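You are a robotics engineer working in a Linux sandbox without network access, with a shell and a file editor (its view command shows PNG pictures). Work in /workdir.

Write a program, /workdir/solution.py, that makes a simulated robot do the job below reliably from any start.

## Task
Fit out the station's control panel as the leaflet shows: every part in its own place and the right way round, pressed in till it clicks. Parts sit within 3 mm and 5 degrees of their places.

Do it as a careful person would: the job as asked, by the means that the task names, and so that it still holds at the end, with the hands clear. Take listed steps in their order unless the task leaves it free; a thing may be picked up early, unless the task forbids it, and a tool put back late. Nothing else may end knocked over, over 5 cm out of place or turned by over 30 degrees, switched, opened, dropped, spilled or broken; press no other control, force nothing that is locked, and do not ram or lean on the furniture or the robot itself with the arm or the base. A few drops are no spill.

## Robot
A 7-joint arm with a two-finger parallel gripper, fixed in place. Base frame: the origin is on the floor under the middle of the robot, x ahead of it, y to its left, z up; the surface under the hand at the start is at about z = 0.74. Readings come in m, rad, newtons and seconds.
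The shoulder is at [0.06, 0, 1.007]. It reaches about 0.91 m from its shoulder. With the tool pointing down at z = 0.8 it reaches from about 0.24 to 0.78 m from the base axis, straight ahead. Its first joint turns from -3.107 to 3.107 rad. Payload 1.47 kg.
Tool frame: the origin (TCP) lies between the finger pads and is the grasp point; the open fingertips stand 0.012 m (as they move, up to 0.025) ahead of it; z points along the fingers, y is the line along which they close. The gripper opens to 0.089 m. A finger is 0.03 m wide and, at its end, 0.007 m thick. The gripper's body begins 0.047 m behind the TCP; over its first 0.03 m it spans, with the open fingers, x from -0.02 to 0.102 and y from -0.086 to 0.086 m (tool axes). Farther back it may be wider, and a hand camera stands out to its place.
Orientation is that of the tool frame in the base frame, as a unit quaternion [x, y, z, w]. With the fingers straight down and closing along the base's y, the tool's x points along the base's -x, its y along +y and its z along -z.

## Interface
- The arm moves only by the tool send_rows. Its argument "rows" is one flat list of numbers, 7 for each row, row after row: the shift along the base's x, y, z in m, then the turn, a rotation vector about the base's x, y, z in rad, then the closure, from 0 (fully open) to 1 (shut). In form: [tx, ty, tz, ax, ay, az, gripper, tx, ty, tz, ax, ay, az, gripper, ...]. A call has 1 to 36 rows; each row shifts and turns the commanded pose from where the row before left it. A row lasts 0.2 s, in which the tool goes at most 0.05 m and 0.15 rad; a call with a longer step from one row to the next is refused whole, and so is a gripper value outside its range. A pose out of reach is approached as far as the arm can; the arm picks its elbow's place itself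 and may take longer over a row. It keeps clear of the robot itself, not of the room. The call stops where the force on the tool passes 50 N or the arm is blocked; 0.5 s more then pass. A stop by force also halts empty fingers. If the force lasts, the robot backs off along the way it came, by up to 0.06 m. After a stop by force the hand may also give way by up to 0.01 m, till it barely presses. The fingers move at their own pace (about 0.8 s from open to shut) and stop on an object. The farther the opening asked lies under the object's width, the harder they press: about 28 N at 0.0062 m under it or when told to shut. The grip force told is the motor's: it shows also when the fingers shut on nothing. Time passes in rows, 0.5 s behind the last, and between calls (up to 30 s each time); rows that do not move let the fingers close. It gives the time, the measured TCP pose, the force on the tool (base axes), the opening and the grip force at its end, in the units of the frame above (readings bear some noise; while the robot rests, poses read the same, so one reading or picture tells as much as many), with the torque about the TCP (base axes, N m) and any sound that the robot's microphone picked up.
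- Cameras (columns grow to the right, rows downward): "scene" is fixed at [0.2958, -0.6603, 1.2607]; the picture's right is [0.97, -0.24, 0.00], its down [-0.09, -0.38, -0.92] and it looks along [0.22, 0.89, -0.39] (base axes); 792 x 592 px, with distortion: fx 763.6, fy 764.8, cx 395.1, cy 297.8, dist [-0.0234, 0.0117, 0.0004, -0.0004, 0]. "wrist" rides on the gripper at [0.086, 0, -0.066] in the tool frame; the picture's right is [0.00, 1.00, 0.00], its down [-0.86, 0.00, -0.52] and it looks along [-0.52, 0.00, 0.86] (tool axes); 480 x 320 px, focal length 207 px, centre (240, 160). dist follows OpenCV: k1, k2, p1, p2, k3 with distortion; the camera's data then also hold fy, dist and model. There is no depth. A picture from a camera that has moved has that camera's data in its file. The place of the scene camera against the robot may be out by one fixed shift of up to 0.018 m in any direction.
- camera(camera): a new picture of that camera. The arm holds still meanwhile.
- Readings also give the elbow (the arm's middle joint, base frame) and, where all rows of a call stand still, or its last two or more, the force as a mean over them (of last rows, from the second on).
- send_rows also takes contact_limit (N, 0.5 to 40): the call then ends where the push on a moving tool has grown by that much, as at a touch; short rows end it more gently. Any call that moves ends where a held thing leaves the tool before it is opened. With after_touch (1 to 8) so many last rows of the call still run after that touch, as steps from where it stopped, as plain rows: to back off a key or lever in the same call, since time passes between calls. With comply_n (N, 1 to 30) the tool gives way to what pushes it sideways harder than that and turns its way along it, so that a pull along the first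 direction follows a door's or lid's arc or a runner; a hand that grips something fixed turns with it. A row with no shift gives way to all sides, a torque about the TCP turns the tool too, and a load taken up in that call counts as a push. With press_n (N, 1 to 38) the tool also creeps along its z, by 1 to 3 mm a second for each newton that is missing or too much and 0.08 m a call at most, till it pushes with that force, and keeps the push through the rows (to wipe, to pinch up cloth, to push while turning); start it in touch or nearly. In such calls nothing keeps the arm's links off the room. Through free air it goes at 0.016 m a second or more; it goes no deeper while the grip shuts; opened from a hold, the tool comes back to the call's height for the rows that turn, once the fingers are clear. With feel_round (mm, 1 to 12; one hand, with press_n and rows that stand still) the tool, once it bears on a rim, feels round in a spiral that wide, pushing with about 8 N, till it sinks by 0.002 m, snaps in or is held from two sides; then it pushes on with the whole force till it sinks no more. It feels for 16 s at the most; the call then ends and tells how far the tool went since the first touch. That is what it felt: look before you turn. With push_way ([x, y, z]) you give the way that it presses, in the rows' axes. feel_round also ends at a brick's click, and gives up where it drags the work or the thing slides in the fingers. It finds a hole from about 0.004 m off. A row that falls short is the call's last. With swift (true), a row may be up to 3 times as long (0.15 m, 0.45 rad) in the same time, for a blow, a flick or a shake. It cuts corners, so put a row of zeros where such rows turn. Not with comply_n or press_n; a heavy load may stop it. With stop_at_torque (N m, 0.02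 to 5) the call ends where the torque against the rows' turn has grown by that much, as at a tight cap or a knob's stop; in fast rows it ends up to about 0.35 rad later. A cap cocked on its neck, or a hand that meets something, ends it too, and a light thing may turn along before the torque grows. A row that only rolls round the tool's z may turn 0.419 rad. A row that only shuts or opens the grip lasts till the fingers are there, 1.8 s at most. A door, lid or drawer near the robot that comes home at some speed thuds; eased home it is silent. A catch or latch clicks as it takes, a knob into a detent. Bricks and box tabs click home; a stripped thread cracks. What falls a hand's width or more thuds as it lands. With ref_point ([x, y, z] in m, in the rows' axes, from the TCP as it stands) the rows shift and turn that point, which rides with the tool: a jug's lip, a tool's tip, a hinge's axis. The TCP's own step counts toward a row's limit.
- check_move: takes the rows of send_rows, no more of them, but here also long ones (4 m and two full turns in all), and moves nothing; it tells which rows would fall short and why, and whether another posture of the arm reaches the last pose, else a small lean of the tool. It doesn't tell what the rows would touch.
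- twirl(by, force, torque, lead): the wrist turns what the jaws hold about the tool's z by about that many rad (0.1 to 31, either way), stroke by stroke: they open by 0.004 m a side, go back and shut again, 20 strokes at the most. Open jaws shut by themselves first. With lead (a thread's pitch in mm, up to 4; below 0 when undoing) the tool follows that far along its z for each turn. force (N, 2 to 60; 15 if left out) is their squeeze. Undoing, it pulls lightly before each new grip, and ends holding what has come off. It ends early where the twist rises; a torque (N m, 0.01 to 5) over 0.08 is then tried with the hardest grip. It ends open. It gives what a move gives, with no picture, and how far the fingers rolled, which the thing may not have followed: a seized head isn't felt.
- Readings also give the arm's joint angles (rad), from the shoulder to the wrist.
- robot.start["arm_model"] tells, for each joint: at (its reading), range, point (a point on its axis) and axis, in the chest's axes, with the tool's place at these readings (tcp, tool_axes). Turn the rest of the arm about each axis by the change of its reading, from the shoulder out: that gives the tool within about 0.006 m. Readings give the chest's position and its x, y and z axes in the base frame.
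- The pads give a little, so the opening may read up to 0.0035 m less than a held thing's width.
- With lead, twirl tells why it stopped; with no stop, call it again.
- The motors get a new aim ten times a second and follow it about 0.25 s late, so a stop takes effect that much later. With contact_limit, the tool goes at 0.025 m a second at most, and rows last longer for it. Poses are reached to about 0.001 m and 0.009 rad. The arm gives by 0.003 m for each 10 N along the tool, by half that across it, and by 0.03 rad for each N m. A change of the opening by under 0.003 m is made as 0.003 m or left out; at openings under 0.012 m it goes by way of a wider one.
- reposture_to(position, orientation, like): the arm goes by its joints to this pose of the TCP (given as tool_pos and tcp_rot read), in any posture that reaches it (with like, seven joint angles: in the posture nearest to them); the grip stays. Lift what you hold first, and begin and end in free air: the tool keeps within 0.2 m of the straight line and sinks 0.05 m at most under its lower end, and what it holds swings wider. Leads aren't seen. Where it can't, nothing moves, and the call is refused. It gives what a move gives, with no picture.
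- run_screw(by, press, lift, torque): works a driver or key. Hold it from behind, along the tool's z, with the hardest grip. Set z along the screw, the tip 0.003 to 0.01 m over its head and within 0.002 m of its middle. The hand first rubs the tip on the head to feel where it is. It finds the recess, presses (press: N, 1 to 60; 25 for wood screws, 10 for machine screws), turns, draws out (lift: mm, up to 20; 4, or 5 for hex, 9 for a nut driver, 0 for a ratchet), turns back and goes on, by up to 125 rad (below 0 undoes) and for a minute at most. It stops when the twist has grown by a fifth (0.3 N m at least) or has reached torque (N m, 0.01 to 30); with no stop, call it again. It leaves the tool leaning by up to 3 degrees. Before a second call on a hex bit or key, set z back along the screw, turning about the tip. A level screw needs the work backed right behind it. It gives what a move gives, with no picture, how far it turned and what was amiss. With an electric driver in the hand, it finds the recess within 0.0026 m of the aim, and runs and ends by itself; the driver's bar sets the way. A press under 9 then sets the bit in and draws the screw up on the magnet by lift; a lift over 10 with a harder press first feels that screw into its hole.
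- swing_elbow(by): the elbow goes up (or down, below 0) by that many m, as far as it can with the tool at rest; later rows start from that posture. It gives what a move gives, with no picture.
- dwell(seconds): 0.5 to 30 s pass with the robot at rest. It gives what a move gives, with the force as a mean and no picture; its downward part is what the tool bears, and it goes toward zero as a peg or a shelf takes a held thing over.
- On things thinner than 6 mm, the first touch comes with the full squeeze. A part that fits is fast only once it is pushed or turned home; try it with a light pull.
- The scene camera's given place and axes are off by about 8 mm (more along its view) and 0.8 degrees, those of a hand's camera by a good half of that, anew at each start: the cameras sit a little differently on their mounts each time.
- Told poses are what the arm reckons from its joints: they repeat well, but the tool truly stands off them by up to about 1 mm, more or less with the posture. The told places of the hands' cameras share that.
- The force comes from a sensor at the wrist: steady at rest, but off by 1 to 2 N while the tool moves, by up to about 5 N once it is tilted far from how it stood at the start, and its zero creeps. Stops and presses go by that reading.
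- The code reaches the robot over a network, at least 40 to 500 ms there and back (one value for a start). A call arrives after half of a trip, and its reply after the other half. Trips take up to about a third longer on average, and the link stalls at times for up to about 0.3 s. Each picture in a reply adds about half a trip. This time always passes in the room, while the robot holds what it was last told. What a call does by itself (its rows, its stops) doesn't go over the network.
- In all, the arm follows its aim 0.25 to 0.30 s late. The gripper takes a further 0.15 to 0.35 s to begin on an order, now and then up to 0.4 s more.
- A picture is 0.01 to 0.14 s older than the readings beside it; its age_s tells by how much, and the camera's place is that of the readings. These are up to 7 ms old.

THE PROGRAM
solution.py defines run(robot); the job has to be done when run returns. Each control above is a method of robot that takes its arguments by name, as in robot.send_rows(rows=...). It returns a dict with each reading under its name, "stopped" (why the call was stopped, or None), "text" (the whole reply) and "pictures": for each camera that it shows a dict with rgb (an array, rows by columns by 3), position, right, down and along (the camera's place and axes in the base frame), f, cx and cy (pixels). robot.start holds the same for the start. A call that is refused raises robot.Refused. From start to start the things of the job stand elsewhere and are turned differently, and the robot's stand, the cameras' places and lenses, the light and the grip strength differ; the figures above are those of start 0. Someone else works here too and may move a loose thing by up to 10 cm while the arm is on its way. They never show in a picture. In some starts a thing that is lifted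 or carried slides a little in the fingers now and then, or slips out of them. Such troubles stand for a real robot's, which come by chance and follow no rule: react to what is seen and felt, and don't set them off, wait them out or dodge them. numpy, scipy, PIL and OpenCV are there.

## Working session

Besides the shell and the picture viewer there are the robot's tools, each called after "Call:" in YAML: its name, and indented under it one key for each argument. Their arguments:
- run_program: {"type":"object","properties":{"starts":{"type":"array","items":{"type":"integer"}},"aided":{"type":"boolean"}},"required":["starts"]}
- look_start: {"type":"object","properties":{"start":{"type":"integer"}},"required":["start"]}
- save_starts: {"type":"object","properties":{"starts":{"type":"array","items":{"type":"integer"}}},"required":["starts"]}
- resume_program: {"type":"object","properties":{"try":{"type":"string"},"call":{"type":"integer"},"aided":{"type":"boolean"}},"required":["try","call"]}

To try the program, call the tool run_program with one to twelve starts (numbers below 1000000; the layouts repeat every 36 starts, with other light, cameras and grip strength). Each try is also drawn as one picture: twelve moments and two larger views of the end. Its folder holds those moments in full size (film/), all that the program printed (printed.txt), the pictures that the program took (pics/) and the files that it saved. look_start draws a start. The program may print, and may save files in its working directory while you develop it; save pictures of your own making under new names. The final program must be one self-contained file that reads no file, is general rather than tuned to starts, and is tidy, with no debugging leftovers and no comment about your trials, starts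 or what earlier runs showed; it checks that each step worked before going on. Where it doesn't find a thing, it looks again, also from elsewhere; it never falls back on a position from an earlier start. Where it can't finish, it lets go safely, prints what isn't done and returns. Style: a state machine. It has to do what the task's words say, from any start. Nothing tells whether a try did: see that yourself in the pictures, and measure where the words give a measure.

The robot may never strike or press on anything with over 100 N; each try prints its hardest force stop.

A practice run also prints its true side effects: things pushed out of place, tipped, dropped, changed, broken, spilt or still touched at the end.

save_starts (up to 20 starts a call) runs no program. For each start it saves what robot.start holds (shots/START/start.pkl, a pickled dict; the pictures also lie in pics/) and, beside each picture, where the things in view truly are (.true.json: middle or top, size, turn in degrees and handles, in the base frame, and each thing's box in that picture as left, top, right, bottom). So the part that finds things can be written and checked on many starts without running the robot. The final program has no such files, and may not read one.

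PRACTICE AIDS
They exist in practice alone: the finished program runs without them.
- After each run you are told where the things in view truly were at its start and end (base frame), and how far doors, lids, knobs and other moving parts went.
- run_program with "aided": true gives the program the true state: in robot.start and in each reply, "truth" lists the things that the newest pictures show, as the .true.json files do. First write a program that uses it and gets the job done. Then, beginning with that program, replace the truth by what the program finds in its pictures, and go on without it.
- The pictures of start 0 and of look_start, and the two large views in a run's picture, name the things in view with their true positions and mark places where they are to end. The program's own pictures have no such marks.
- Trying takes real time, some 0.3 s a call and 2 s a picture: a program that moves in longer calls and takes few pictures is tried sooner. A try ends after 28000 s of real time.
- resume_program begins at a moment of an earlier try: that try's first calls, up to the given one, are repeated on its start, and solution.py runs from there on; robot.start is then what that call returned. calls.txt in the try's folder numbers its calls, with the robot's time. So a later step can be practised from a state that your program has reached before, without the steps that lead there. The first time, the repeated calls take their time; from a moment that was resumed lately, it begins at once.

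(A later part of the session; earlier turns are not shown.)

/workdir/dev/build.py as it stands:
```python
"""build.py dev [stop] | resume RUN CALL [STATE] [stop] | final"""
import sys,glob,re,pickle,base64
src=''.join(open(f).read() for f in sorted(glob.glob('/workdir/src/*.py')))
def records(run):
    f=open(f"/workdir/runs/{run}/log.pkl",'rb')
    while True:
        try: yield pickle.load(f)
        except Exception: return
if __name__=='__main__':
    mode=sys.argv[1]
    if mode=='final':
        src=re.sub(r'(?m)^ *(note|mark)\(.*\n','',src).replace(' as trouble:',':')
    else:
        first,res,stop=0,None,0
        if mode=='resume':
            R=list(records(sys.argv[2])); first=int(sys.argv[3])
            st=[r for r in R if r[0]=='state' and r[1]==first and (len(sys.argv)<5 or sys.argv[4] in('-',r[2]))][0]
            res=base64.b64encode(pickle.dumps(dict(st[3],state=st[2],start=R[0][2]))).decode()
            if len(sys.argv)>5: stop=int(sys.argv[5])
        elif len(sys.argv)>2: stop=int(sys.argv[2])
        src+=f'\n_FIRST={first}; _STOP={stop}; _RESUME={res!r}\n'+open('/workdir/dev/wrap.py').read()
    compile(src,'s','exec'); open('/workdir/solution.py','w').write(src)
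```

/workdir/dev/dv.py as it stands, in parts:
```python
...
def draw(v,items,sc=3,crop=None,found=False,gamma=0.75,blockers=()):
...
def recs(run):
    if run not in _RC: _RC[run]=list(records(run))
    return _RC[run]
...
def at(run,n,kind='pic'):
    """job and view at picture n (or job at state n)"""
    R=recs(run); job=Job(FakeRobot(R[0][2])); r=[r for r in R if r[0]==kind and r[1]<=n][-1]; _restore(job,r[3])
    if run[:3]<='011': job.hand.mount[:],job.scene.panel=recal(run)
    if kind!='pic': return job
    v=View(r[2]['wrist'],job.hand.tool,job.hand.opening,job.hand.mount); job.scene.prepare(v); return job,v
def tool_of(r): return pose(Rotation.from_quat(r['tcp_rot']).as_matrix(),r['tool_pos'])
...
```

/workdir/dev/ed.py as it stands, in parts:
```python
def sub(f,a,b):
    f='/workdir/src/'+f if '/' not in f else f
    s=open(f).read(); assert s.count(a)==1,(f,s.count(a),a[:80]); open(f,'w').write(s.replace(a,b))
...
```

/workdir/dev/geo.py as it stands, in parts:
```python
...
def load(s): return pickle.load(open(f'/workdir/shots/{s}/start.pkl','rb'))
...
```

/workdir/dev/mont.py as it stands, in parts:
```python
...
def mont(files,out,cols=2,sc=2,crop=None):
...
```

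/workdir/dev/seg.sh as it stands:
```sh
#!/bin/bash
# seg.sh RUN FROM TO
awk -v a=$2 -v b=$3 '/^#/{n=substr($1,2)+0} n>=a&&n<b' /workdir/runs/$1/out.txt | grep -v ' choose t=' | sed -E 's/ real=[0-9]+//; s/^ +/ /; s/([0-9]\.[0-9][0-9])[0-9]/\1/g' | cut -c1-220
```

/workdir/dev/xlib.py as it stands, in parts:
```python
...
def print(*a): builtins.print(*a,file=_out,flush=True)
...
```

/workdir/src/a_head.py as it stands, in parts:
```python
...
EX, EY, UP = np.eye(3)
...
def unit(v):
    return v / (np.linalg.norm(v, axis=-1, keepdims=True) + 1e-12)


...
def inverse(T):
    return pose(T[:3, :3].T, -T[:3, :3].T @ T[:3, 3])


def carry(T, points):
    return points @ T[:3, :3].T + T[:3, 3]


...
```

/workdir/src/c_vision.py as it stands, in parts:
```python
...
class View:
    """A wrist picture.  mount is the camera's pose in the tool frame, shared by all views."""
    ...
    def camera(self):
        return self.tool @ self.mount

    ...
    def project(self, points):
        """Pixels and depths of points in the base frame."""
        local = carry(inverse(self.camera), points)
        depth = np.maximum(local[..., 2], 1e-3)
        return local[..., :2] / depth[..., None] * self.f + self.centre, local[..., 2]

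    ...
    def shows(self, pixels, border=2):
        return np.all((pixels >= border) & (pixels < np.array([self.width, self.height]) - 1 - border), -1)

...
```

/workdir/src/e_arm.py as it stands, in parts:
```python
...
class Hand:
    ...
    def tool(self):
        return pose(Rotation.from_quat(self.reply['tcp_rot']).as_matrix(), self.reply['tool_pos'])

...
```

View /workdir/v/a.png

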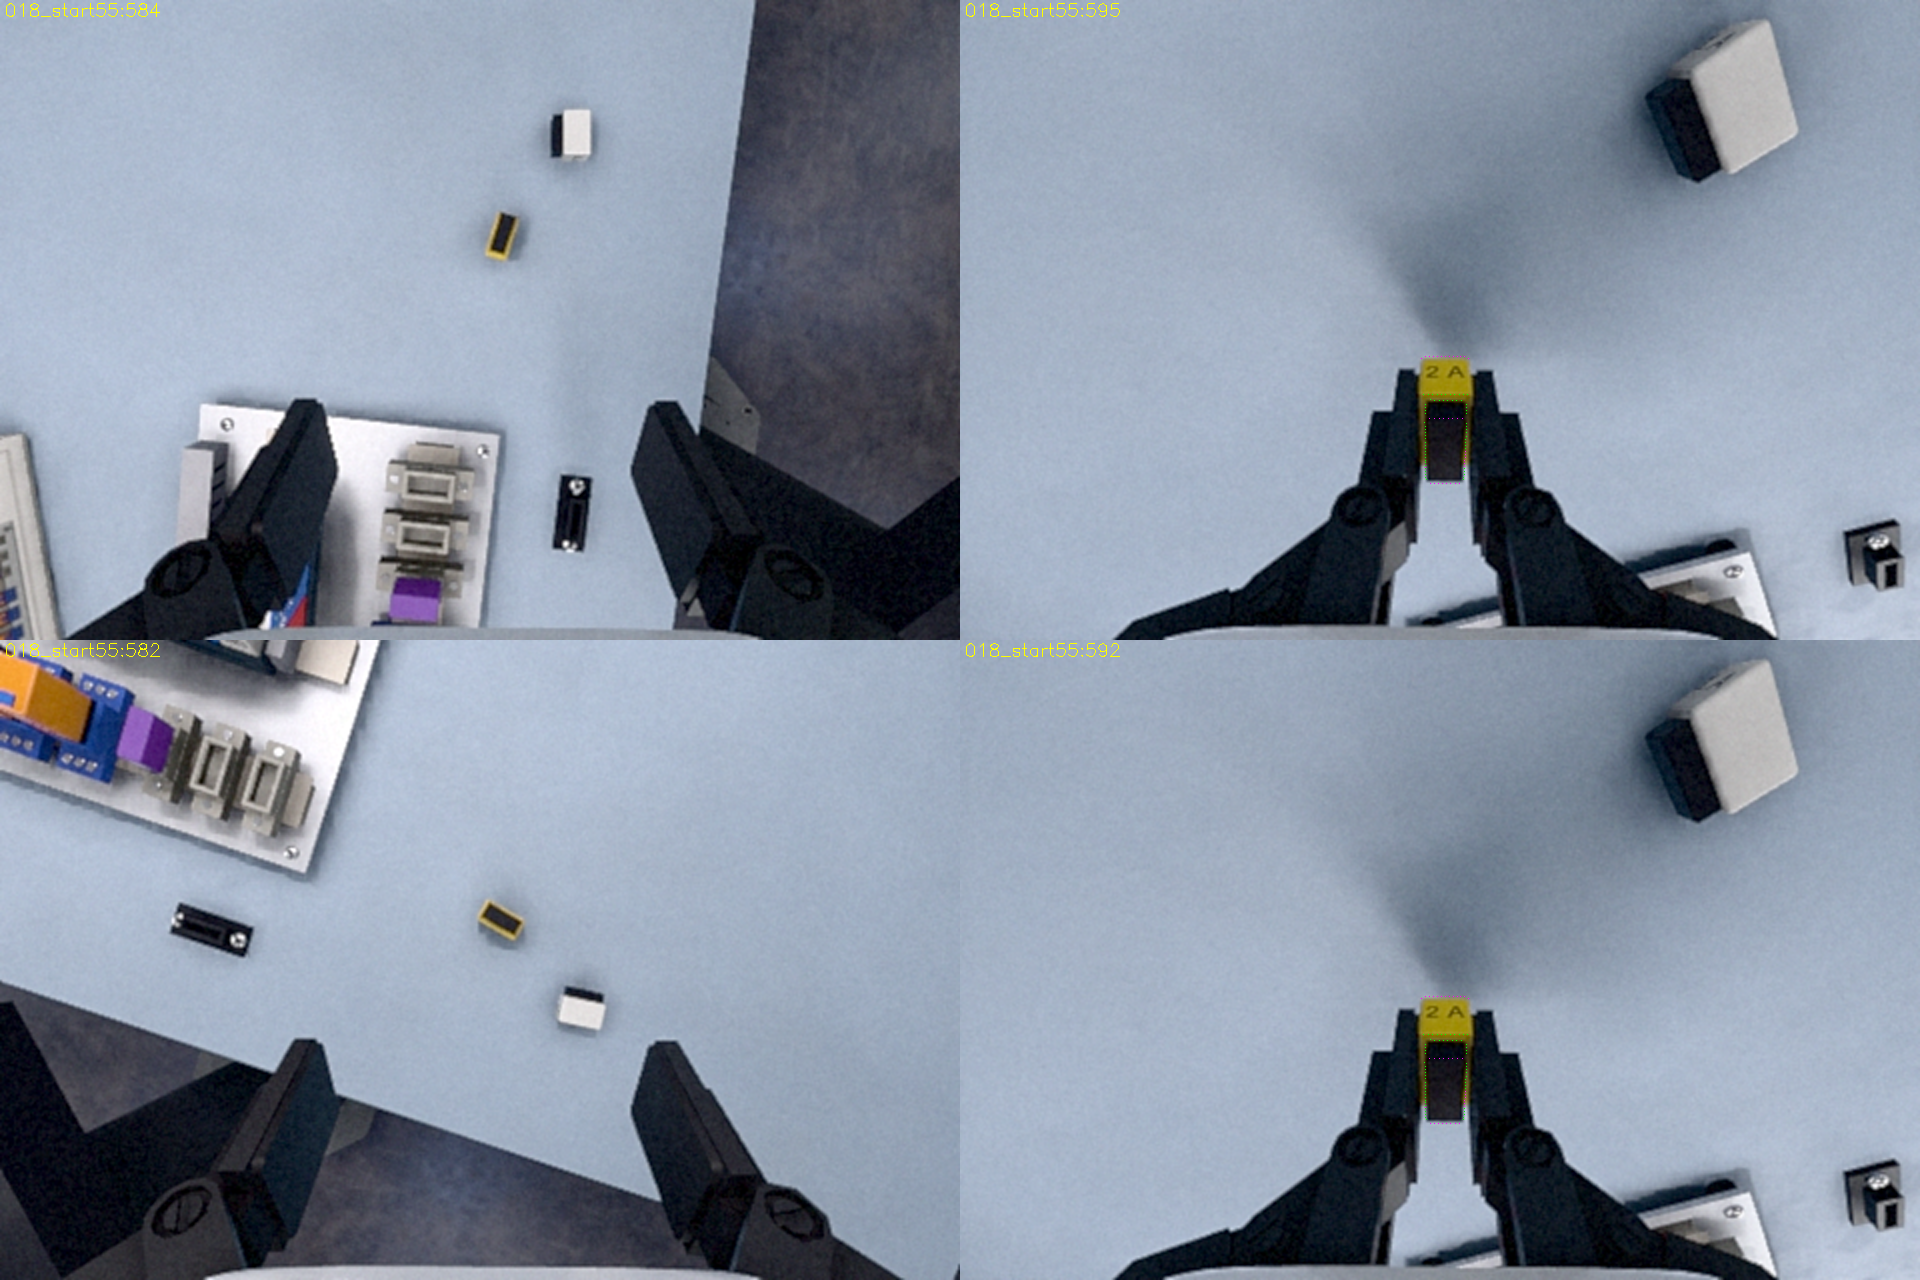

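```bash
cd /workdir && cat dev/ed.py && python - <<'E'
import sys; sys.path.insert(0,'dev')
from ed import sub
sub('h_plan',"goal = EX if up @ UP < 0 else UP","goal = EY if up @ UP < 0 else UP")
sub('h_plan',"for goal in (EX, -EX) if up @ UP < 0 else (UP,):","for goal in (EY, -EY, EX, -EX) if up @ UP < 0 else (UP,):")
E
grep -n "up @ UP < 0" src/h_plan.py; bash dev/seg.sh 018_start44 200 275 | cut -c1-190
```

```text
def sub(f,a,b):
    f='/workdir/src/'+f if '/' not in f else f
    s=open(f).read(); assert s.count(a)==1,(f,s.count(a),a[:80]); open(f,'w').write(s.replace(a,b))
def between(f,a,z,b):
    """replace from a up to (not including) z; z=None: to the end"""
    f='/workdir/src/'+f; s=open(f).read(); assert s.count(a)==1,(f,s.count(a),a); i=s.index(a); j=len(s) if z is None else s.index(z,i+1); open(f,'w').write(s[:i]+b+s[j:])
100:        goal = EX if up @ UP < 0 else UP
170:        for goal in (EX, -EX) if up @ UP < 0 else (UP,):
#201 take t=445
 down [-0.23 -0.06 0.10] 0.0036
 width 0.049 0.0506 27.30
#204 set_down t=452
 travel 2 [0 0.00] [1.51 1.15 0.02 0.81 -0.7 1.6 -0.96]
 grip 0.57 [0.23 -0.00 0.02] 2.10 [0.88 0.3 0.14] 
 placed [0.01 0.06 0.70] True [2.5 1.5 0.1]
#210 inspect t=467
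 move analogue module [0 0 1] plug 3.30
 travel 3 [0.00 0.00] [1.03 0.75 0.33 1.37 -0.26 1.07 -1.21]
 ways [0.54 0.56 0.57 0.7]
 ways [0.12 0.09 0.13 0.09]
 ways [0.13 0.26 0.13 0.18]
 refit analogue module [0.00 0.00] [0 0 1] 2.33 0.70
#212 take t=470
 down [0.19 -0.47 0.39] 0.0041
 width 0.049 0.0506 27.40
#215 align t=479
 travel 2 [0.00 0.00] [0.95 0.75 -0.32 1.23 0.23 1.2 1.42]
 grip 3.13 [0.22 -0.27 -1.50] -1.54 [0.51 0.55 0.41 0.31 0.38 0.3 0.37 0.53 0.28] SLID
 seat [-0.02 -0.00 -0.11] 0.84 off [-1.01 0.96 72.52] [-0.33 1.66 -0.03]
 grip 2.06 [-0.48 0.17 -1.63] 4.15 [0.64 0.44 0.3 0.37 0.42 0.38 0.31 0.52 0.49] 
 seat [0.04 0.17 -0.01] 0.76 off [0.04 0.61 11.56] [0.11 -0.01 -0.01]
#219 plug t=490
 touch [-0.00 0.34 9.46] False
 press 10 [0.11 0.81 9.46] [0.11 -0.01 0.03] [-2.6 -2.2 9.8] False
 press 18 [0.11 0.81 9.46] [0.11 -0.01 0.03] [-3.8 -2.7 17.1] False
 eased [-0.01 0.47 9.56] [0.36 -0.03 -0.00] [1.5 1.8 4.4]
#224 try_pull t=499
 pull False None
#226 align t=504
 travel 3 [0 0.00] [0.96 0.73 -0.32 1.25 0.2 1.18 1.44]
 grip 1.71 [-0.14 0.07 -1.57] 3.42 [0.7 0.52 0.36] 
 seat [-0.08 0.21 -0.16] 0.82 off [-0.44 0.03 74.13] [0.03 0.19 0.05]
 grip 2.06 [-0.51 0.14 -1.61] 4.28 [0.66 0.44 0.29] 
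 seat [0.00 0.13 0.05] 0.75 off [0.21 -0.42 12.14] [-0.26 -0.29 0.01]
#230 plug t=510
 touch [-0.77 0.27 9.14] False
 press 10 [-0.67 0.89 9.36] [0.05 -0.16 0.01] [-1.8 -2 9.9] False
 press 18 [-0.69 1.08 9.35] [0.19 -0.22 0.06] [-3.1 -2.5 17.5] False
 eased [-0.85 -0.54 9.25] [0.34 -0.28 0.01] [2.5 1.9 4.5]
#235 try_pull t=519
 pull False None
#237 put_away t=524
#237 set_down t=524
 travel 3 [0.00 0.00] [1.16 0.88 0.11 1.19 -0.1 1.04 0.23]
 grip 9.53 [-0.22 0.24 -6.16] 1.69 [0.39 0.45 0.51 0.18 0.18 0.18 0.2 0.13 0.47] SLID
 placed [-0.27 0.04 -0.76] False [0.6 1.1 2.4]
#243 inspect t=538
 move analogue module [0 0 1] plug 3.30
 travel 1 [0 0.00] [1.16 0.89 0.12 1.08 -0.1 1.17 0.23]
 refit analogue module [0.00 0.00] [0 0 1] 2.40 0.73
#245 take t=539
 down [0.21 0.01 -0.8] 0.00069
 width 0.049 0.0506 27.20
#248 align t=547
 travel 2 [0 0.00] [0.93 0.74 -0.28 1.24 0.2 1.19 1.43]
 grip 0.80 [0.21 0.01 0.24] 0.22 [0.68 0.47 0.21] 
 seat [-0.04 0.06 -0.10] 0.80 off [0.70 -0.05 73.84] [-0.10 -0.31 -0.00]
 grip 0.95 [-0.44 -0.01 0.58] 0.68 [0.63 0.36 0.25 0.51 0.5 0.32 0.29 0.3 0.52] 
 seat [-0.06 0.12 -0.01] 0.78 off [0.48 0.20 11.65] [-0.10 -0.31 0.01]
#252 plug t=556
 touch [1.79 0.50 7.16] False
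 press 10 [1.80 0.88 7.04] [0.04 -0.37 0.01] [-1.9 -1.5 9.9] False
 press 18 [1.79 1.63 7.26] [-0 -0.27 0.01] [-2.3 -1.4 16.6] False
 eased [1.60 0.76 7.28] [0.06 -0.12 0.01] [1.8 2.3 4.7]
#257 try_pull t=565
 pull False None
#259 align t=570
 travel 3 [0 0.00] [0.92 0.74 -0.26 1.24 0.19 1.18 1.43]
 grip 0.81 [0.22 0.01 0.23] 0.25 [0.69 0.47 0.21] 
 seat [-0.02 -0.08 -0.11] 0.83 off [0.48 0.14 73.97] [0.21 -0.18 0.01]
 grip 0.98 [-0.46 0.01 0.58] 0.75 [0.63 0.35 0.26 0.18 0.26 0.35 0.53 0.34 0.52] 
 seat [0.02 0.27 -0.01] 0.75 off [0.35 0.64 11.67] [0.21 -0.18 0.03]
#263 plug t=576
 touch [-0.89 0.05 5.22] False
 press 10 [-0.83 -0.28 3.54] [-0.22 0.25 0.13] [-4.3 -1.6 9.4] False
 press 18 [-0.84 -0.17 -0.77] [0.18 0.17 0.13] [-0.8 0.3 11.6] True
 eased [-0.82 -0.27 -0.69] [0.48 0.05 0.02] [3.9 4.4 3.3]
#268 release t=585
 verify 2.64
#271 inspect t=589
 move end module [1 0 0] [0 0 1] 2.26
 travel 3 [0.00 0.00] [1.25 0.29 0.26 2.18 -0.84 0.84 -1.02]
 refit end module [0 0.00] [1 0 0] 2.64 0.87
#274 take t=599
 down [-0.10 -0.20 0.23] 0.00722
 width 0.049 0.0506 27.80Traceback (most recent call last):
  File "<stdin>", line 3, in <module>
  File "/workdir/dev/ed.py", line 3, in sub
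    s=open(f).read(); assert s.count(a)==1,(f,s.count(a),a[:80]); open(f,'w').write(s.replace(a,b))
      ~~~~^^^
FileNotFoundError: [Errno 2] No such file or directory: '/workdir/src/h_plan'
```

```bash
cd /workdir && python - <<'E'
import sys; sys.path.insert(0,'dev')
from ed import sub
sub('h_plan.py',"goal = EX if up @ UP < 0 else UP","goal = EY if up @ UP < 0 else UP")
sub('h_plan.py',"for goal in (EX, -EX) if up @ UP < 0 else (UP,):","for goal in (EY, -EY, EX, -EX) if up @ UP < 0 else (UP,):")
E
cat dev/mont.py; cat > dev/pic.py <<'E'
from dv import *
# pic.py [-c CROP] run:call ...
A=sys.argv[1:]; crop=None; sc=2; cols=2
if A[0]=='-c': crop=int(A[1]); sc=3; cols=3; A=A[2:]
ims=[]
for a in A:
    run,n=a.split(':'); job,v=at(run,int(n)); p=job.move.part
    T=v.tool@job.held if job.held is not None else p.pose
    im=draw(v,[] if T is None else [(p.shape,T)],sc,crop); cv2.putText(im,a,(4,16),0,0.6,(0,255,255),1); ims.append(im)
mont(ims,'v/a.png',cols,1 if crop else 0.7)
E
grep -n camera runs/018_start44/calls.txt | awk -F: '$1>195 && $1<270' | cut -c1-60
```

```text
import sys,cv2,numpy as np
def mont(files,out,cols=2,sc=2,crop=None):
    ims=[]
    for f in files:
        i=cv2.imread(f) if isinstance(f,str) else f
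        if crop: i=i[crop[1]:crop[3],crop[0]:crop[2]]
        i=cv2.resize(i,None,fx=sc,fy=sc,interpolation=cv2.INTER_CUBIC)
        if isinstance(f,str): cv2.putText(i,f.split('/')[-1],(4,14),0,0.5,(0,255,255),1)
        ims.append(i)
    h=max(i.shape[0] for i in ims); w=max(i.shape[1] for i in ims)
    ims=[cv2.copyMakeBorder(i,0,h-i.shape[0],0,w-i.shape[1],0) for i in ims]
    while len(ims)%cols: ims.append(ims[0]*0)
    cv2.imwrite(out,np.vstack([np.hstack(ims[i:i+cols]) for i in range(0,len(ims),cols)]))
if __name__=='__main__':
    mont(sys.argv[4:],sys.argv[1],int(sys.argv[2]),float(sys.argv[3]))
199:199 439.8 s camera
201:201 445.0 s camera
206:206 458.5 s camera
212:212 470.5 s camera
217:217 485.7 s camera
219:219 490.3 s camera
228:228 505.9 s camera
230:230 510.4 s camera
239:239 529.0 s camera
245:245 539.4 s camera
250:250 551.5 s camera
252:252 555.9 s camera
261:261 571.7 s camera
263:263 576.1 s camera
```

```bash
cd /workdir && rm -f v/a.png && python dev/pic.py -c 520 018_start44:212 018_start44:217 018_start44:219 018_start44:245 018_start44:252 018_start44:263
```

```text
(no output)
```

View /workdir/v/a.png

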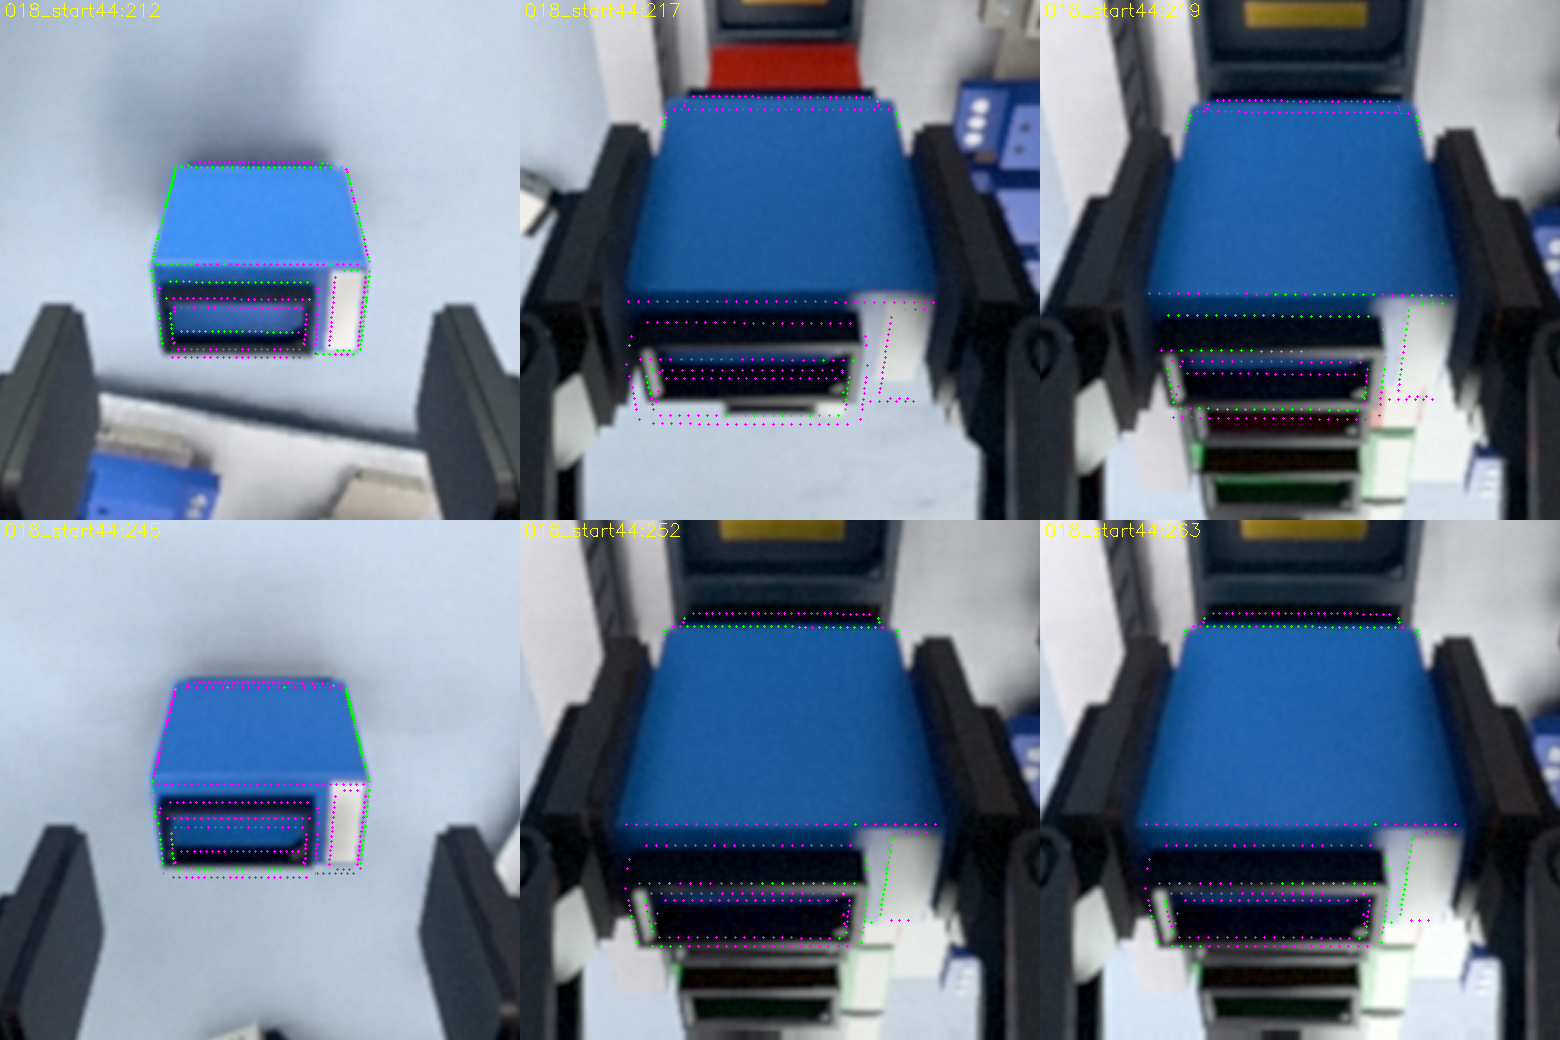

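```bash
cd /workdir && grep -l feel_round runs/*/solution.py | head; echo ---; bash dev/seg.sh 018_start50 172 200 | cut -c1-170; echo ---; bash dev/seg.sh 018_start52 318 360 | cut -c1-170 | grep -v travel; echo ---;  bash dev/seg.sh 018_start52 490 535 | cut -c1-170 | grep -v travel
```

```text
runs/010_start0/solution.py
runs/011_start0/solution.py
runs/011_start1/solution.py
runs/011_start2/solution.py
runs/011_start3/solution.py
---
#174 plug t=447
 touch [0.68 0.32 7.56] False
 press 10 [0.65 0.30 7.46] [-0.06 -0.30 -0.02] [-3.6 -2.2 10.5] False
 press 18 [0.60 1.05 7.35] [0.19 -0.32 -0.03] [-2.8 -1.5 16] False
 eased [-1.27 0.21 6.23] [0.27 0.08 -0.03] [0.6 2.6 1.9]
#179 try_pull t=456
 pull False None
#181 align t=461
 travel 3 [0.00 0.00] [0.79 0.56 -0.25 1.49 0.22 1.13 1.27]
 grip 1.16 [0.24 0.00 0.27] 1.09 [0.79 0.53 0.31] 
 seat [0.02 0.17 0.02] 0.86 off [0.34 -0.67 73.60] [-0.07 0.05 0.03]
 grip 1.22 [0.00 0.04 0.38] 1.34 [0.68 0.42 0.31] 
 seat [-0.16 -0.08 0.08] 0.73 off [0.18 0.04 10.89] [0.04 -0.26 0.11]
#185 plug t=468
 touch [-1.37 0.47 4.99] False
 press 10 [-1.44 0.34 3.95] [0.01 0.09 -0.14] [-3.1 -1.9 8.9] False
 press 18 [-1.38 0.57 -0.62] [0.22 0.18 -0.29] [-3.3 -1 13.2] True
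 eased [-1.28 0.47 -0.64] [0.26 0.08 -0.29] [1.2 1.9 2.8]
#190 release t=477
 verify 2.52
#193 inspect t=481
 move analogue module [1 0 0] [0 0 1] 2.60
 travel 2 [0.00 0.00] [0.63 0.2 -0.1 2.26 0.45 1.1 0.55]
 refit analogue module [0 0.00] [1 0 0] 2.61 0.78
#195 take t=485
 down [0.48 -0.09 -0.04] 0.0182
 width 0.05 0.0506 22.20
#198 set_down t=492
 travel 2 [0.00 0.00] [1.58 1.3 -0.38 0.75 -0.58 1.55 2.05]
 grip 1.52 [-0.18 0.08 -0.69] 1.38 [0.86 0.86 0.63] 
 placed [0.02 0.39 0.75] True [-1.2 0.3 1.9]
---
#320 take t=710
 down [-0.22 -0.21 0.52] 0.00648
 width 0.038 0.03 27.40
#323 align t=717
 grip 0.88 [0.33 -0.12 0.28] 0.28 [0.9 0.44 0.39] 
 seat [0.14 0.15 -0.06] 0.68 off [-0.32 0.07 23.08] [-0.08 -0.15 0.34]
 grip 1.04 [0.25 -0.11 0.60] -0.41 [0.88 0.43 0.4] 
 seat [0.06 -0.00 -0.14] 0.66 off [-0.28 0.45 8.96] [-0.07 -0.15 -0.16]
#328 plug t=726
 touch [-0.18 0.65 4.96] False
 press 10 [-0.12 0.91 4.76] [0.00 -0.24 -0.16] [-3.9 0.8 9.1] False
 press 18 [-0.08 1.17 4.66] [0.08 -0.15 -0.16] [-5.7 1.2 17.2] False
 eased [0.09 -0.59 2.16] [0.24 0.00 -0.08] [1.4 0.5 1.6]
#333 try_pull t=735
 pull False None
#335 align t=739
 grip 0.89 [0.31 -0.12 0.35] 0.0517 [0.89 0.4 0.29] 
 seat [-0.25 0.1 -0.04] 0.68 off [0.35 0.19 22.27] [-0.32 -0.07 -0.25]
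 grip 1.06 [0.23 -0.11 0.65] -0.45 [0.87 0.4 0.37] 
 seat [-0.10 0.05 0.00] 0.64 off [0.01 -0.26 9.21] [-0.32 -0.07 -0.17]
#339 plug t=743
 touch [-1.08 0.14 5.31] False
 press 10 [-0.52 1.56 4.61] [0.24 -0.15 0.47] [-3.2 1.3 10.3] False
 press 18 [-0.32 1.64 4.51] [0.08 -0.15 0.47] [-5.9 1.3 17.5] False
 eased [-0.48 0.52 4.11] [0.32 -0.07 0.14] [0.8 -0.6 3.3]
#344 try_pull t=751
 pull False None
#346 put_away t=755
#346 set_down t=755
 grip 0.85 [0.60 -0.13 0.23] -1.37 [0.87 0.24 0.19] 
 placed [0.54 -0.91 -0.33] True [-0.9 1.1 1.2]
#352 inspect t=768
 move terminal block of the input module [0 0 1] plug 2.42
 refit terminal block of the input module [0.00 0.00] [0 0 1] 2.40 0.94
#355 take t=771
 down [-0.05 -0.17 0.38] 0.00236
 width 0.038 0.03 27.00
#358 align t=778
 grip 0.51 [0.24 -0.12 0.15] -0.23 [0.87 0.4 0.26] 
 seat [0.02 0.09 -0.00] 0.62 off [0.14 -0.10 22.46] [-0.08 0.10 0.14]
 grip 0.71 [0.12 -0.10 0.58] -1.14 [0.91 0.4 0.41] 
 seat [-0.05 0.06 -0.02] 0.60 off [0.21 0.27 9.48] [-0.08 0.10 0.12]
---
#490 set_down t=1048
 grip 1.41 [0.33 -0.12 -0.38] 0.95 [0.92 0.91 0.89] 
 placed [-0.29 0.36 -1.27] False [-0.6 0.5 2.9]
#496 inspect t=1063
 move relay 2 [0 0 1] plug 3.56
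 refit relay 2 [0.00 0.00] [0 0 1] 2.35 0.92
#498 take t=1070
 down [0.32 0.05 -0.18] 0.00831
 width 0.021 0.02 27.70
#501 align t=1077
 grip 6.34 [0.13 -0.18 -4.09] -3.52 [0.43 0.88 0.89] SLID
 seat [0.13 -0.15 -0.06] 0.86 off [-0.45 -0.12 14.62] [-0.24 3.43 0.03]
 grip 0.0884 [-0.08 -0.04 0.12] -0.19 [0.9 0.69 0.22] 
 seat [0.06 -0.23 -0.12] 0.87 off [0.91 0.15 10.49] [-0.00 -0.05 -0.05]
#506 plug t=1088
 touch [0.61 0.45 7.79] False
 press 10 [0.47 0.61 7.69] [-0.16 0.11 0.02] [-4.5 0.3 10.5] False
 press 18 [0.47 0.85 7.69] [-0.00 0.11 0.11] [-5 0.4 16.1] False
 eased [0.80 -0.81 7.69] [0.15 -0.04 0.03] [-0.5 1.6 4]
#511 try_pull t=1096
 pull False None
#513 align t=1100
 grip? [0.14 0.43 0.45 0.39 0.4 0.29 0.29 0.45 0.45]
 seat [-0.02 -0.07 -0.00] 0.89 off [-0.63 -0.08 19.87] [0.08 0.19 0.01]
 FAULT Fault('the part met something over its seat')
#516 recover t=1104
#518 align t=1108
 grip? [0.18 0.36 0.46 0.39 0.41 0.33 0.33 0.41 0.45]
 seat [0.02 -0.11 -0.00] 0.87 off [-0.19 -0.07 19.37] [-0.08 -0.13 -0.01]
 FAULT Fault('the part met something over its seat')
#521 recover t=1112
#523 align t=1116
 grip? [0.17 0.36 0.47 0.38 0.4 0.33 0.3 0.4 0.44]
 seat [0.05 -0.17 -0.02] 0.86 off [-0.12 -0.10 19.59] [0.15 -0.05 -0.01]
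 FAULT Fault('the part met something over its seat')
#526 recover t=1120
#528 put_away t=1123
#528 set_down t=1123
 grip 12.25 [-0.01 -0.11 -11.57] 2.61 [0.09 0.17 0.53 0.4 0.49 0.4 0.44 0.33 0.3] SLID
 placed [-0.34 0.04 3.10] True [-0.9 0.8 2]
#534 inspect t=1139
 move relay 2 [0 0 1] plug 3.56
 refit relay 2 [0.00 0.00] [0 0 1] 2.51 0.88
```

```bash
cd /workdir && grep -n -B6 -A8 feel_round runs/011_start0/solution.py | cut -c1-200 | head -50; python - <<'E'
import sys; sys.path.insert(0,'dev')
from build import records
for run in '010_start0 011_start0 011_start1 011_start2 011_start3'.split():
    for r in records(run):
        if r[0]=='call' and 'feel_round' in r[3]:
            t=r[4]['text']; print(run,r[1],{k:v for k,v in r[3].items() if k!='rows'},r[4].get('heard'),r[4]['stopped'], [l for l in t.split('\n') if 'feel' in l.lower() or 'felt' in l.lower()][:2])
E
```

```text
1606-        note('touch', 1000 * (inverse(self.seat) @ hand.tool @ self.held)[:3, 3], hand.clicked)
1607-        for force in 10, 18, 27, 36:
1608-            if not hand.clicked and self.is_holding():
1609-                hand.rest(5, press_n=force, comply_n=4)
1610-                note('press', force, 1000 * (inverse(self.seat) @ hand.tool @ self.held)[:3, 3], np.degrees(turn_of((inverse(self.seat) @ hand.tool @ self.held)[:3, :3])), hand.reply['wrist_force
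1611-            if force == 10 and not hand.clicked and hand.tool[2, 3] - goal[2, 3] > part.depth - 2 * MM:
1612:                hand.rest(5, press_n=force, feel_round=3)
1613-                note('feel', 1000 * (inverse(self.seat) @ hand.tool @ self.held)[:3, 3], hand.reply['wrist_force'], hand.clicked)
1614-                if not hand.clicked and hand.tool[2, 3] - goal[2, 3] > part.depth - 1.5 * MM:
1615-                    break
1616-        if not self.is_holding():
1617-            raise Fault('the part has left the fingers')
1618-        hand.rest(4, press_n=1.5, comply_n=2)
1619-        note('eased', 1000 * (inverse(self.seat) @ hand.tool @ self.held)[:3, 3], np.degrees(turn_of((inverse(self.seat) @ hand.tool @ self.held)[:3, :3])), hand.reply['wrist_force'])
1620-        return self.release if hand.clicked else self.try_pull
010_start0 54 {'press_n': 12, 'feel_round': 3} None None []
011_start0 439 {'press_n': 10, 'feel_round': 3} snap stopped in row 5: it sank and bears again, or is held from two sides; the commanded pose is now the measured one []
011_start0 466 {'press_n': 10, 'feel_round': 3} None None []
011_start0 495 {'press_n': 10, 'feel_round': 3} None None []
011_start0 505 {'press_n': 10, 'feel_round': 3} None None []
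011_start0 526 {'press_n': 10, 'feel_round': 3} None None []
011_start0 551 {'press_n': 10, 'feel_round': 3} None None []
011_start0 580 {'press_n': 10, 'feel_round': 3} None None []
011_start0 620 {'press_n': 10, 'feel_round': 3} None None []
011_start0 632 {'press_n': 10, 'feel_round': 3} None None []
011_start0 653 {'press_n': 10, 'feel_round': 3} None None []
011_start0 771 {'press_n': 10, 'feel_round': 3} snap stopped in row 5: it sank and bears again, or is held from two sides; the commanded pose is now the measured one []
011_start1 365 {'press_n': 10, 'feel_round': 3} snap stopped in row 5: it sank and bears again, or is held from two sides; the commanded pose is now the measured one []
011_start1 403 {'press_n': 10, 'feel_round': 3} snap stopped in row 5: it sank and bears again, or is held from two sides; the commanded pose is now the measured one []
011_start1 445 {'press_n': 10, 'feel_round': 3} None None []
011_start1 455 {'press_n': 10, 'feel_round': 3} None None []
011_start1 476 {'press_n': 10, 'feel_round': 3} None stopped in row 5: it sank and bears again, or is held from two sides; the commanded pose is now the measured one []
011_start1 506 {'press_n': 10, 'feel_round': 3} None stopped in row 5: it sank and bears again, or is held from two sides; the commanded pose is now the measured one []
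011_start1 536 {'press_n': 10, 'feel_round': 3} None None []
011_start1 546 {'press_n': 10, 'feel_round': 3} None None []
011_start1 575 {'press_n': 10, 'feel_round': 3} None None []
011_start2 644 {'press_n': 10, 'feel_round': 3} None None []
011_start2 742 {'press_n': 10, 'feel_round': 3} None None []
```

```bash
cd /workdir && python - <<'E'
import sys; sys.path.insert(0,'dev')
from build import records
n=0
for run in '010_start0 011_start0 011_start1 011_start2'.split():
    for r in records(run):
        if r[0]=='call' and 'feel_round' in r[3]:
            t=r[4]['text']
            if n<2: print(t[:900]); print({k:v for k,v in r[4].items() if k not in('text','arm_model')}.keys())
            n+=1
E
grep -h -B2 -A2 ' feel ' runs/011_start1/out.txt | cut -c1-150 | head -50
```

```text
clock: 120.4
tool_pos: [0.4337, 0.4101, 0.819]
tcp_rot: [0.92, -0.392, -0.002, -0.004]
wrist_force: [0.8, 0.0, 6.4]
mean force: [-1.37, -1.0, 7.03]
wrist_torque: [-0.21, 0.01, 0.93]
gripper_width: 0.05
grasp_force: 27.4
joint angles: [0.836, 0.459, -0.007, 1.878, 0.012, 0.799, 1.628]
elbow: [0.179, 0.131, 1.2469]
joints allow a turn about the tool's z of: [2.094, -5.236]
the tool went since the first touch: [-0.0001, 0.0, -0.0039]
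chest position: [-0.0003, 0.0001, 1.007]
chest axes: [[1.0, 0.0, 0.0001], [0.0, 1.0, 0.0001], [-0.0001, -0.0001, 1.0]]
dict_keys(['stopped', 'clock', 'tool_pos', 'tcp_rot', 'wrist_force', 'mean force', 'wrist_torque', 'gripper_width', 'grasp_force', 'joint angles', 'elbow', "joints allow a turn about the tool's z of", 'the tool went since the first touch', 'chest position', 'chest axes'])
clock: 1021.0
tool_pos: [0.4697, 0.3834, 0.8701]
tcp_rot: [0.921, -0.39, -0.01, 0.014]
wrist_force: [0.1, 0.3, 0.1]
mean force: [-0.27, -0.97, 6.63]
wrist_torque: [0.07, -0.11, 0.04]
gripper_width: 0.0028
grasp_force: 24.9
joint angles: [1.031, 0.443, -0.326, 1.758, 0.173, 1.002, 1.436]
elbow: [0.162, 0.1381, 1.2499]
joints allow a turn about the tool's z of: [2.094, -5.236]
the tool went since the first touch: [0.0007, 0.0005, -0.006]
chest position: [-0.0002, 0.0003, 1.007]
chest axes: [[1.0, 0.0, 0.0], [0.0, 1.0, 0.0], [0.0, 0.0, 1.0]]
heard: snap
stopped in row 5: it sank and bears again, or is held from two sides; the commanded pose is now the measured one
dict_keys(['stopped', 'clock', 'tool_pos', 'tcp_rot', 'wrist_force', 'mean force', 'wrist_torque', 'gripper_width', 'grasp_force', 'joint angles', 'elbow', "joints allow a turn about the tool's z of", 'the tool went since the first touch', 'chest position', 'chest axes', 'heard', 'stopped in row 5'])
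    touch [0.366 0.019 4.239] False
    press 10 [0.414 0.843 4.035] [0.085 -0.012 -0.172] [-2.7 -3.3 10.2] False
    feel [-0.602 0.118 -0.609] [0.3 0.1 0.8] True
    eased [-0.565 0.002 -0.619] [0.503 0.779 -0.02] [-0.2 -0.5 2.4]
#366 release t=783 real=544
--
    touch [0.201 -0.012 4.996] False
    press 10 [-0.154 0.805 4.201] [0.205 -0.16 -0.194] [-3.2 -1.9 10.1] False
    feel [-0.808 0.144 -0.075] [0 0.9 0.7] True
    eased [-0.808 0.144 -0.075] [0.689 0.166 0.064] [0 0.4 2.3]
#404 release t=859 real=588
--
    touch [-0.576 -0.309 7.248] False
    press 10 [-0.447 -0.135 5.648] [-0.066 0.181 0.507] [-2.3 -3 9.2] False
    feel [-0.567 -0.23 6.91] [-3 4.6 8.2] False
    eased [0.564 -0.499 7.09] [2.599 1.004 -2.234] [-0.2 3.6 1.5]
#446 try_pull t=957 real=643
--
    touch [-0.29 0.612 6.762] False
    press 10 [-1.201 0.09 5.066] [-0.147 0.278 0.293] [-2.6 -2.6 8.8] False
    feel [-1.308 -0.274 5.696] [-2.5 1 5.8] False
    eased [-0.807 -0.601 6.697] [1.413 1.033 -1.078] [-0.9 2.7 1.4]
#456 try_pull t=984 real=658
--
    touch [0.518 0.193 5.642] False
    press 10 [-0.067 1.406 5.941] [-0.005 0.156 -0.128] [-1.1 -2.8 10.2] False
    feel [-1.484 -0.206 3.292] [-0.1 0.2 1.4] False
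    press 18 [-1.65 -0.134 2.794] [4.504 0.624 0.967] [-2.2 -3.8 15.1] False
    press 27 [-1.496 0.42 -0.529] [4.14 0.601 1.116] [-4.1 -8.1 27.1] False
--
    touch [0.867 0.093 6.121] False
    press 10 [0.532 0.68 6.32] [-0.273 -0.33 -0.132] [-1.4 -3.5 9.8] False
    feel [-1.271 -0.057 3.891] [-0.6 -0.4 1.6] False
    press 18 [-1.241 0.085 3.154] [3.898 1.263 0.761] [-3.6 -4.9 15.9] False
    press 27 [-1.387 0.502 -0.147] [3.898 1.263 0.761] [-5.6 -6.1 26.5] False
--
    touch [-1.307 -0.523 7.101] False
    press 10 [-1.076 -0.263 5.702] [0.091 0.193 0.164] [-3.3 -2.1 8.6] False
    feel [-0.973 -0.509 5.946] [1.6 -2.8 9.1] False
    eased [-0.763 -0.594 6.841] [2.222 0.443 -0.744] [2.4 -0.1 0.9]
#537 try_pull t=1182 real=758
--
    touch [0.522 0.469 6.17] False
    press 10 [0.401 0.943 6.172] [-0.088 -0.035 0.044] [-1.2 -2 8.7] False
    feel [-0.821 -0.26 4.875] [1.8 -0.3 6.5] False
    press 18 [-0.786 -0.204 4.874] [0.787 -0.668 0.514] [-1.3 -4.4 18.3] False
    press 27 [-0.891 -0.251 0.277] [0.912 -0.37 0.514] [-0.2 -0.3 15.6] True
--
    touch [-0.829 -0.01 8.173] False
    press 10 [-0.68 0.211 6.177] [0.245 0.336 0.106] [-3.9 -1.4 10] False
```

```bash
cd /workdir && cat > dev/t31.py <<'E'
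from dv import *
ims=[]
for run in ('018_start54','018_start56','018_start1'):
    R=recs(run); P=[r for r in R if r[0]=='pic']
    best=[]
    for r in P:
        s=r[3]; card=s['parts'][10]; mv=s['move']
        tool=tool_of(s['reply']); T=card['pose']
        if mv and mv[0]==10 and s['job']['held'] is not None: T=tool@s['job']['held']
        if T is None: continue
        v=View(r[2]['wrist'],tool,0.08,s['mount']); c=carry(T,np.array([0,0,0.018])); px,d=v.project(c)
        if d<0.03 or not v.shows(px,15): continue
        e=carry(inverse(T),v.camera[:3,3])-[0,0,0.018]
        best.append((unit(e)[1]/np.linalg.norm(e)**2,r[1],v,px,d))
    best.sort(key=lambda b:b[0])
    for b in best[:2]+best[-2:]:
        w=int(207*0.06/b[4]); im=cv2.getRectSubPix(b[2].raw.astype(np.uint8)[...,::-1].copy(),(w,w),tuple(map(float,b[3]))); im=cv2.resize(im,(260,260),interpolation=cv2.INTER_CUBIC)
        cv2.putText(im,f'{run[4:]}:{b[1]} {b[0]:.0f}',(4,14),0,0.5,(0,255,255),1); ims.append(im)
mont(ims,'v/a.png',4,1)
E
rm -f v/a.png; python dev/t31.py; python - <<'E'
import json
d=json.load(open('/workdir/start0/pics/000_scene.json')); print(list(d)[:12])
import glob
for f in glob.glob('/workdir/shots/0/pics/*scene*.true.json'):
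    t=json.load(open(f)); 
    for x in (t if isinstance(t,list) else t.get('things',t)):
        if 'card' in json.dumps(x): print(x)
E
```

```text
['position', 'right', 'down', 'along', 'f', 'cx', 'cy', 'fy', 'dist', 'model', 'age_s']
{'name': 'memory card', 'centre': [0.421, 0.138, 0.76], 'size': [0.024, 0.003, 0.032], 'yaw': -45.0, 'tilt': 0, 'foot_top_z': [0.744, 0.776], 'box': [323, 396, 341, 419]}
```

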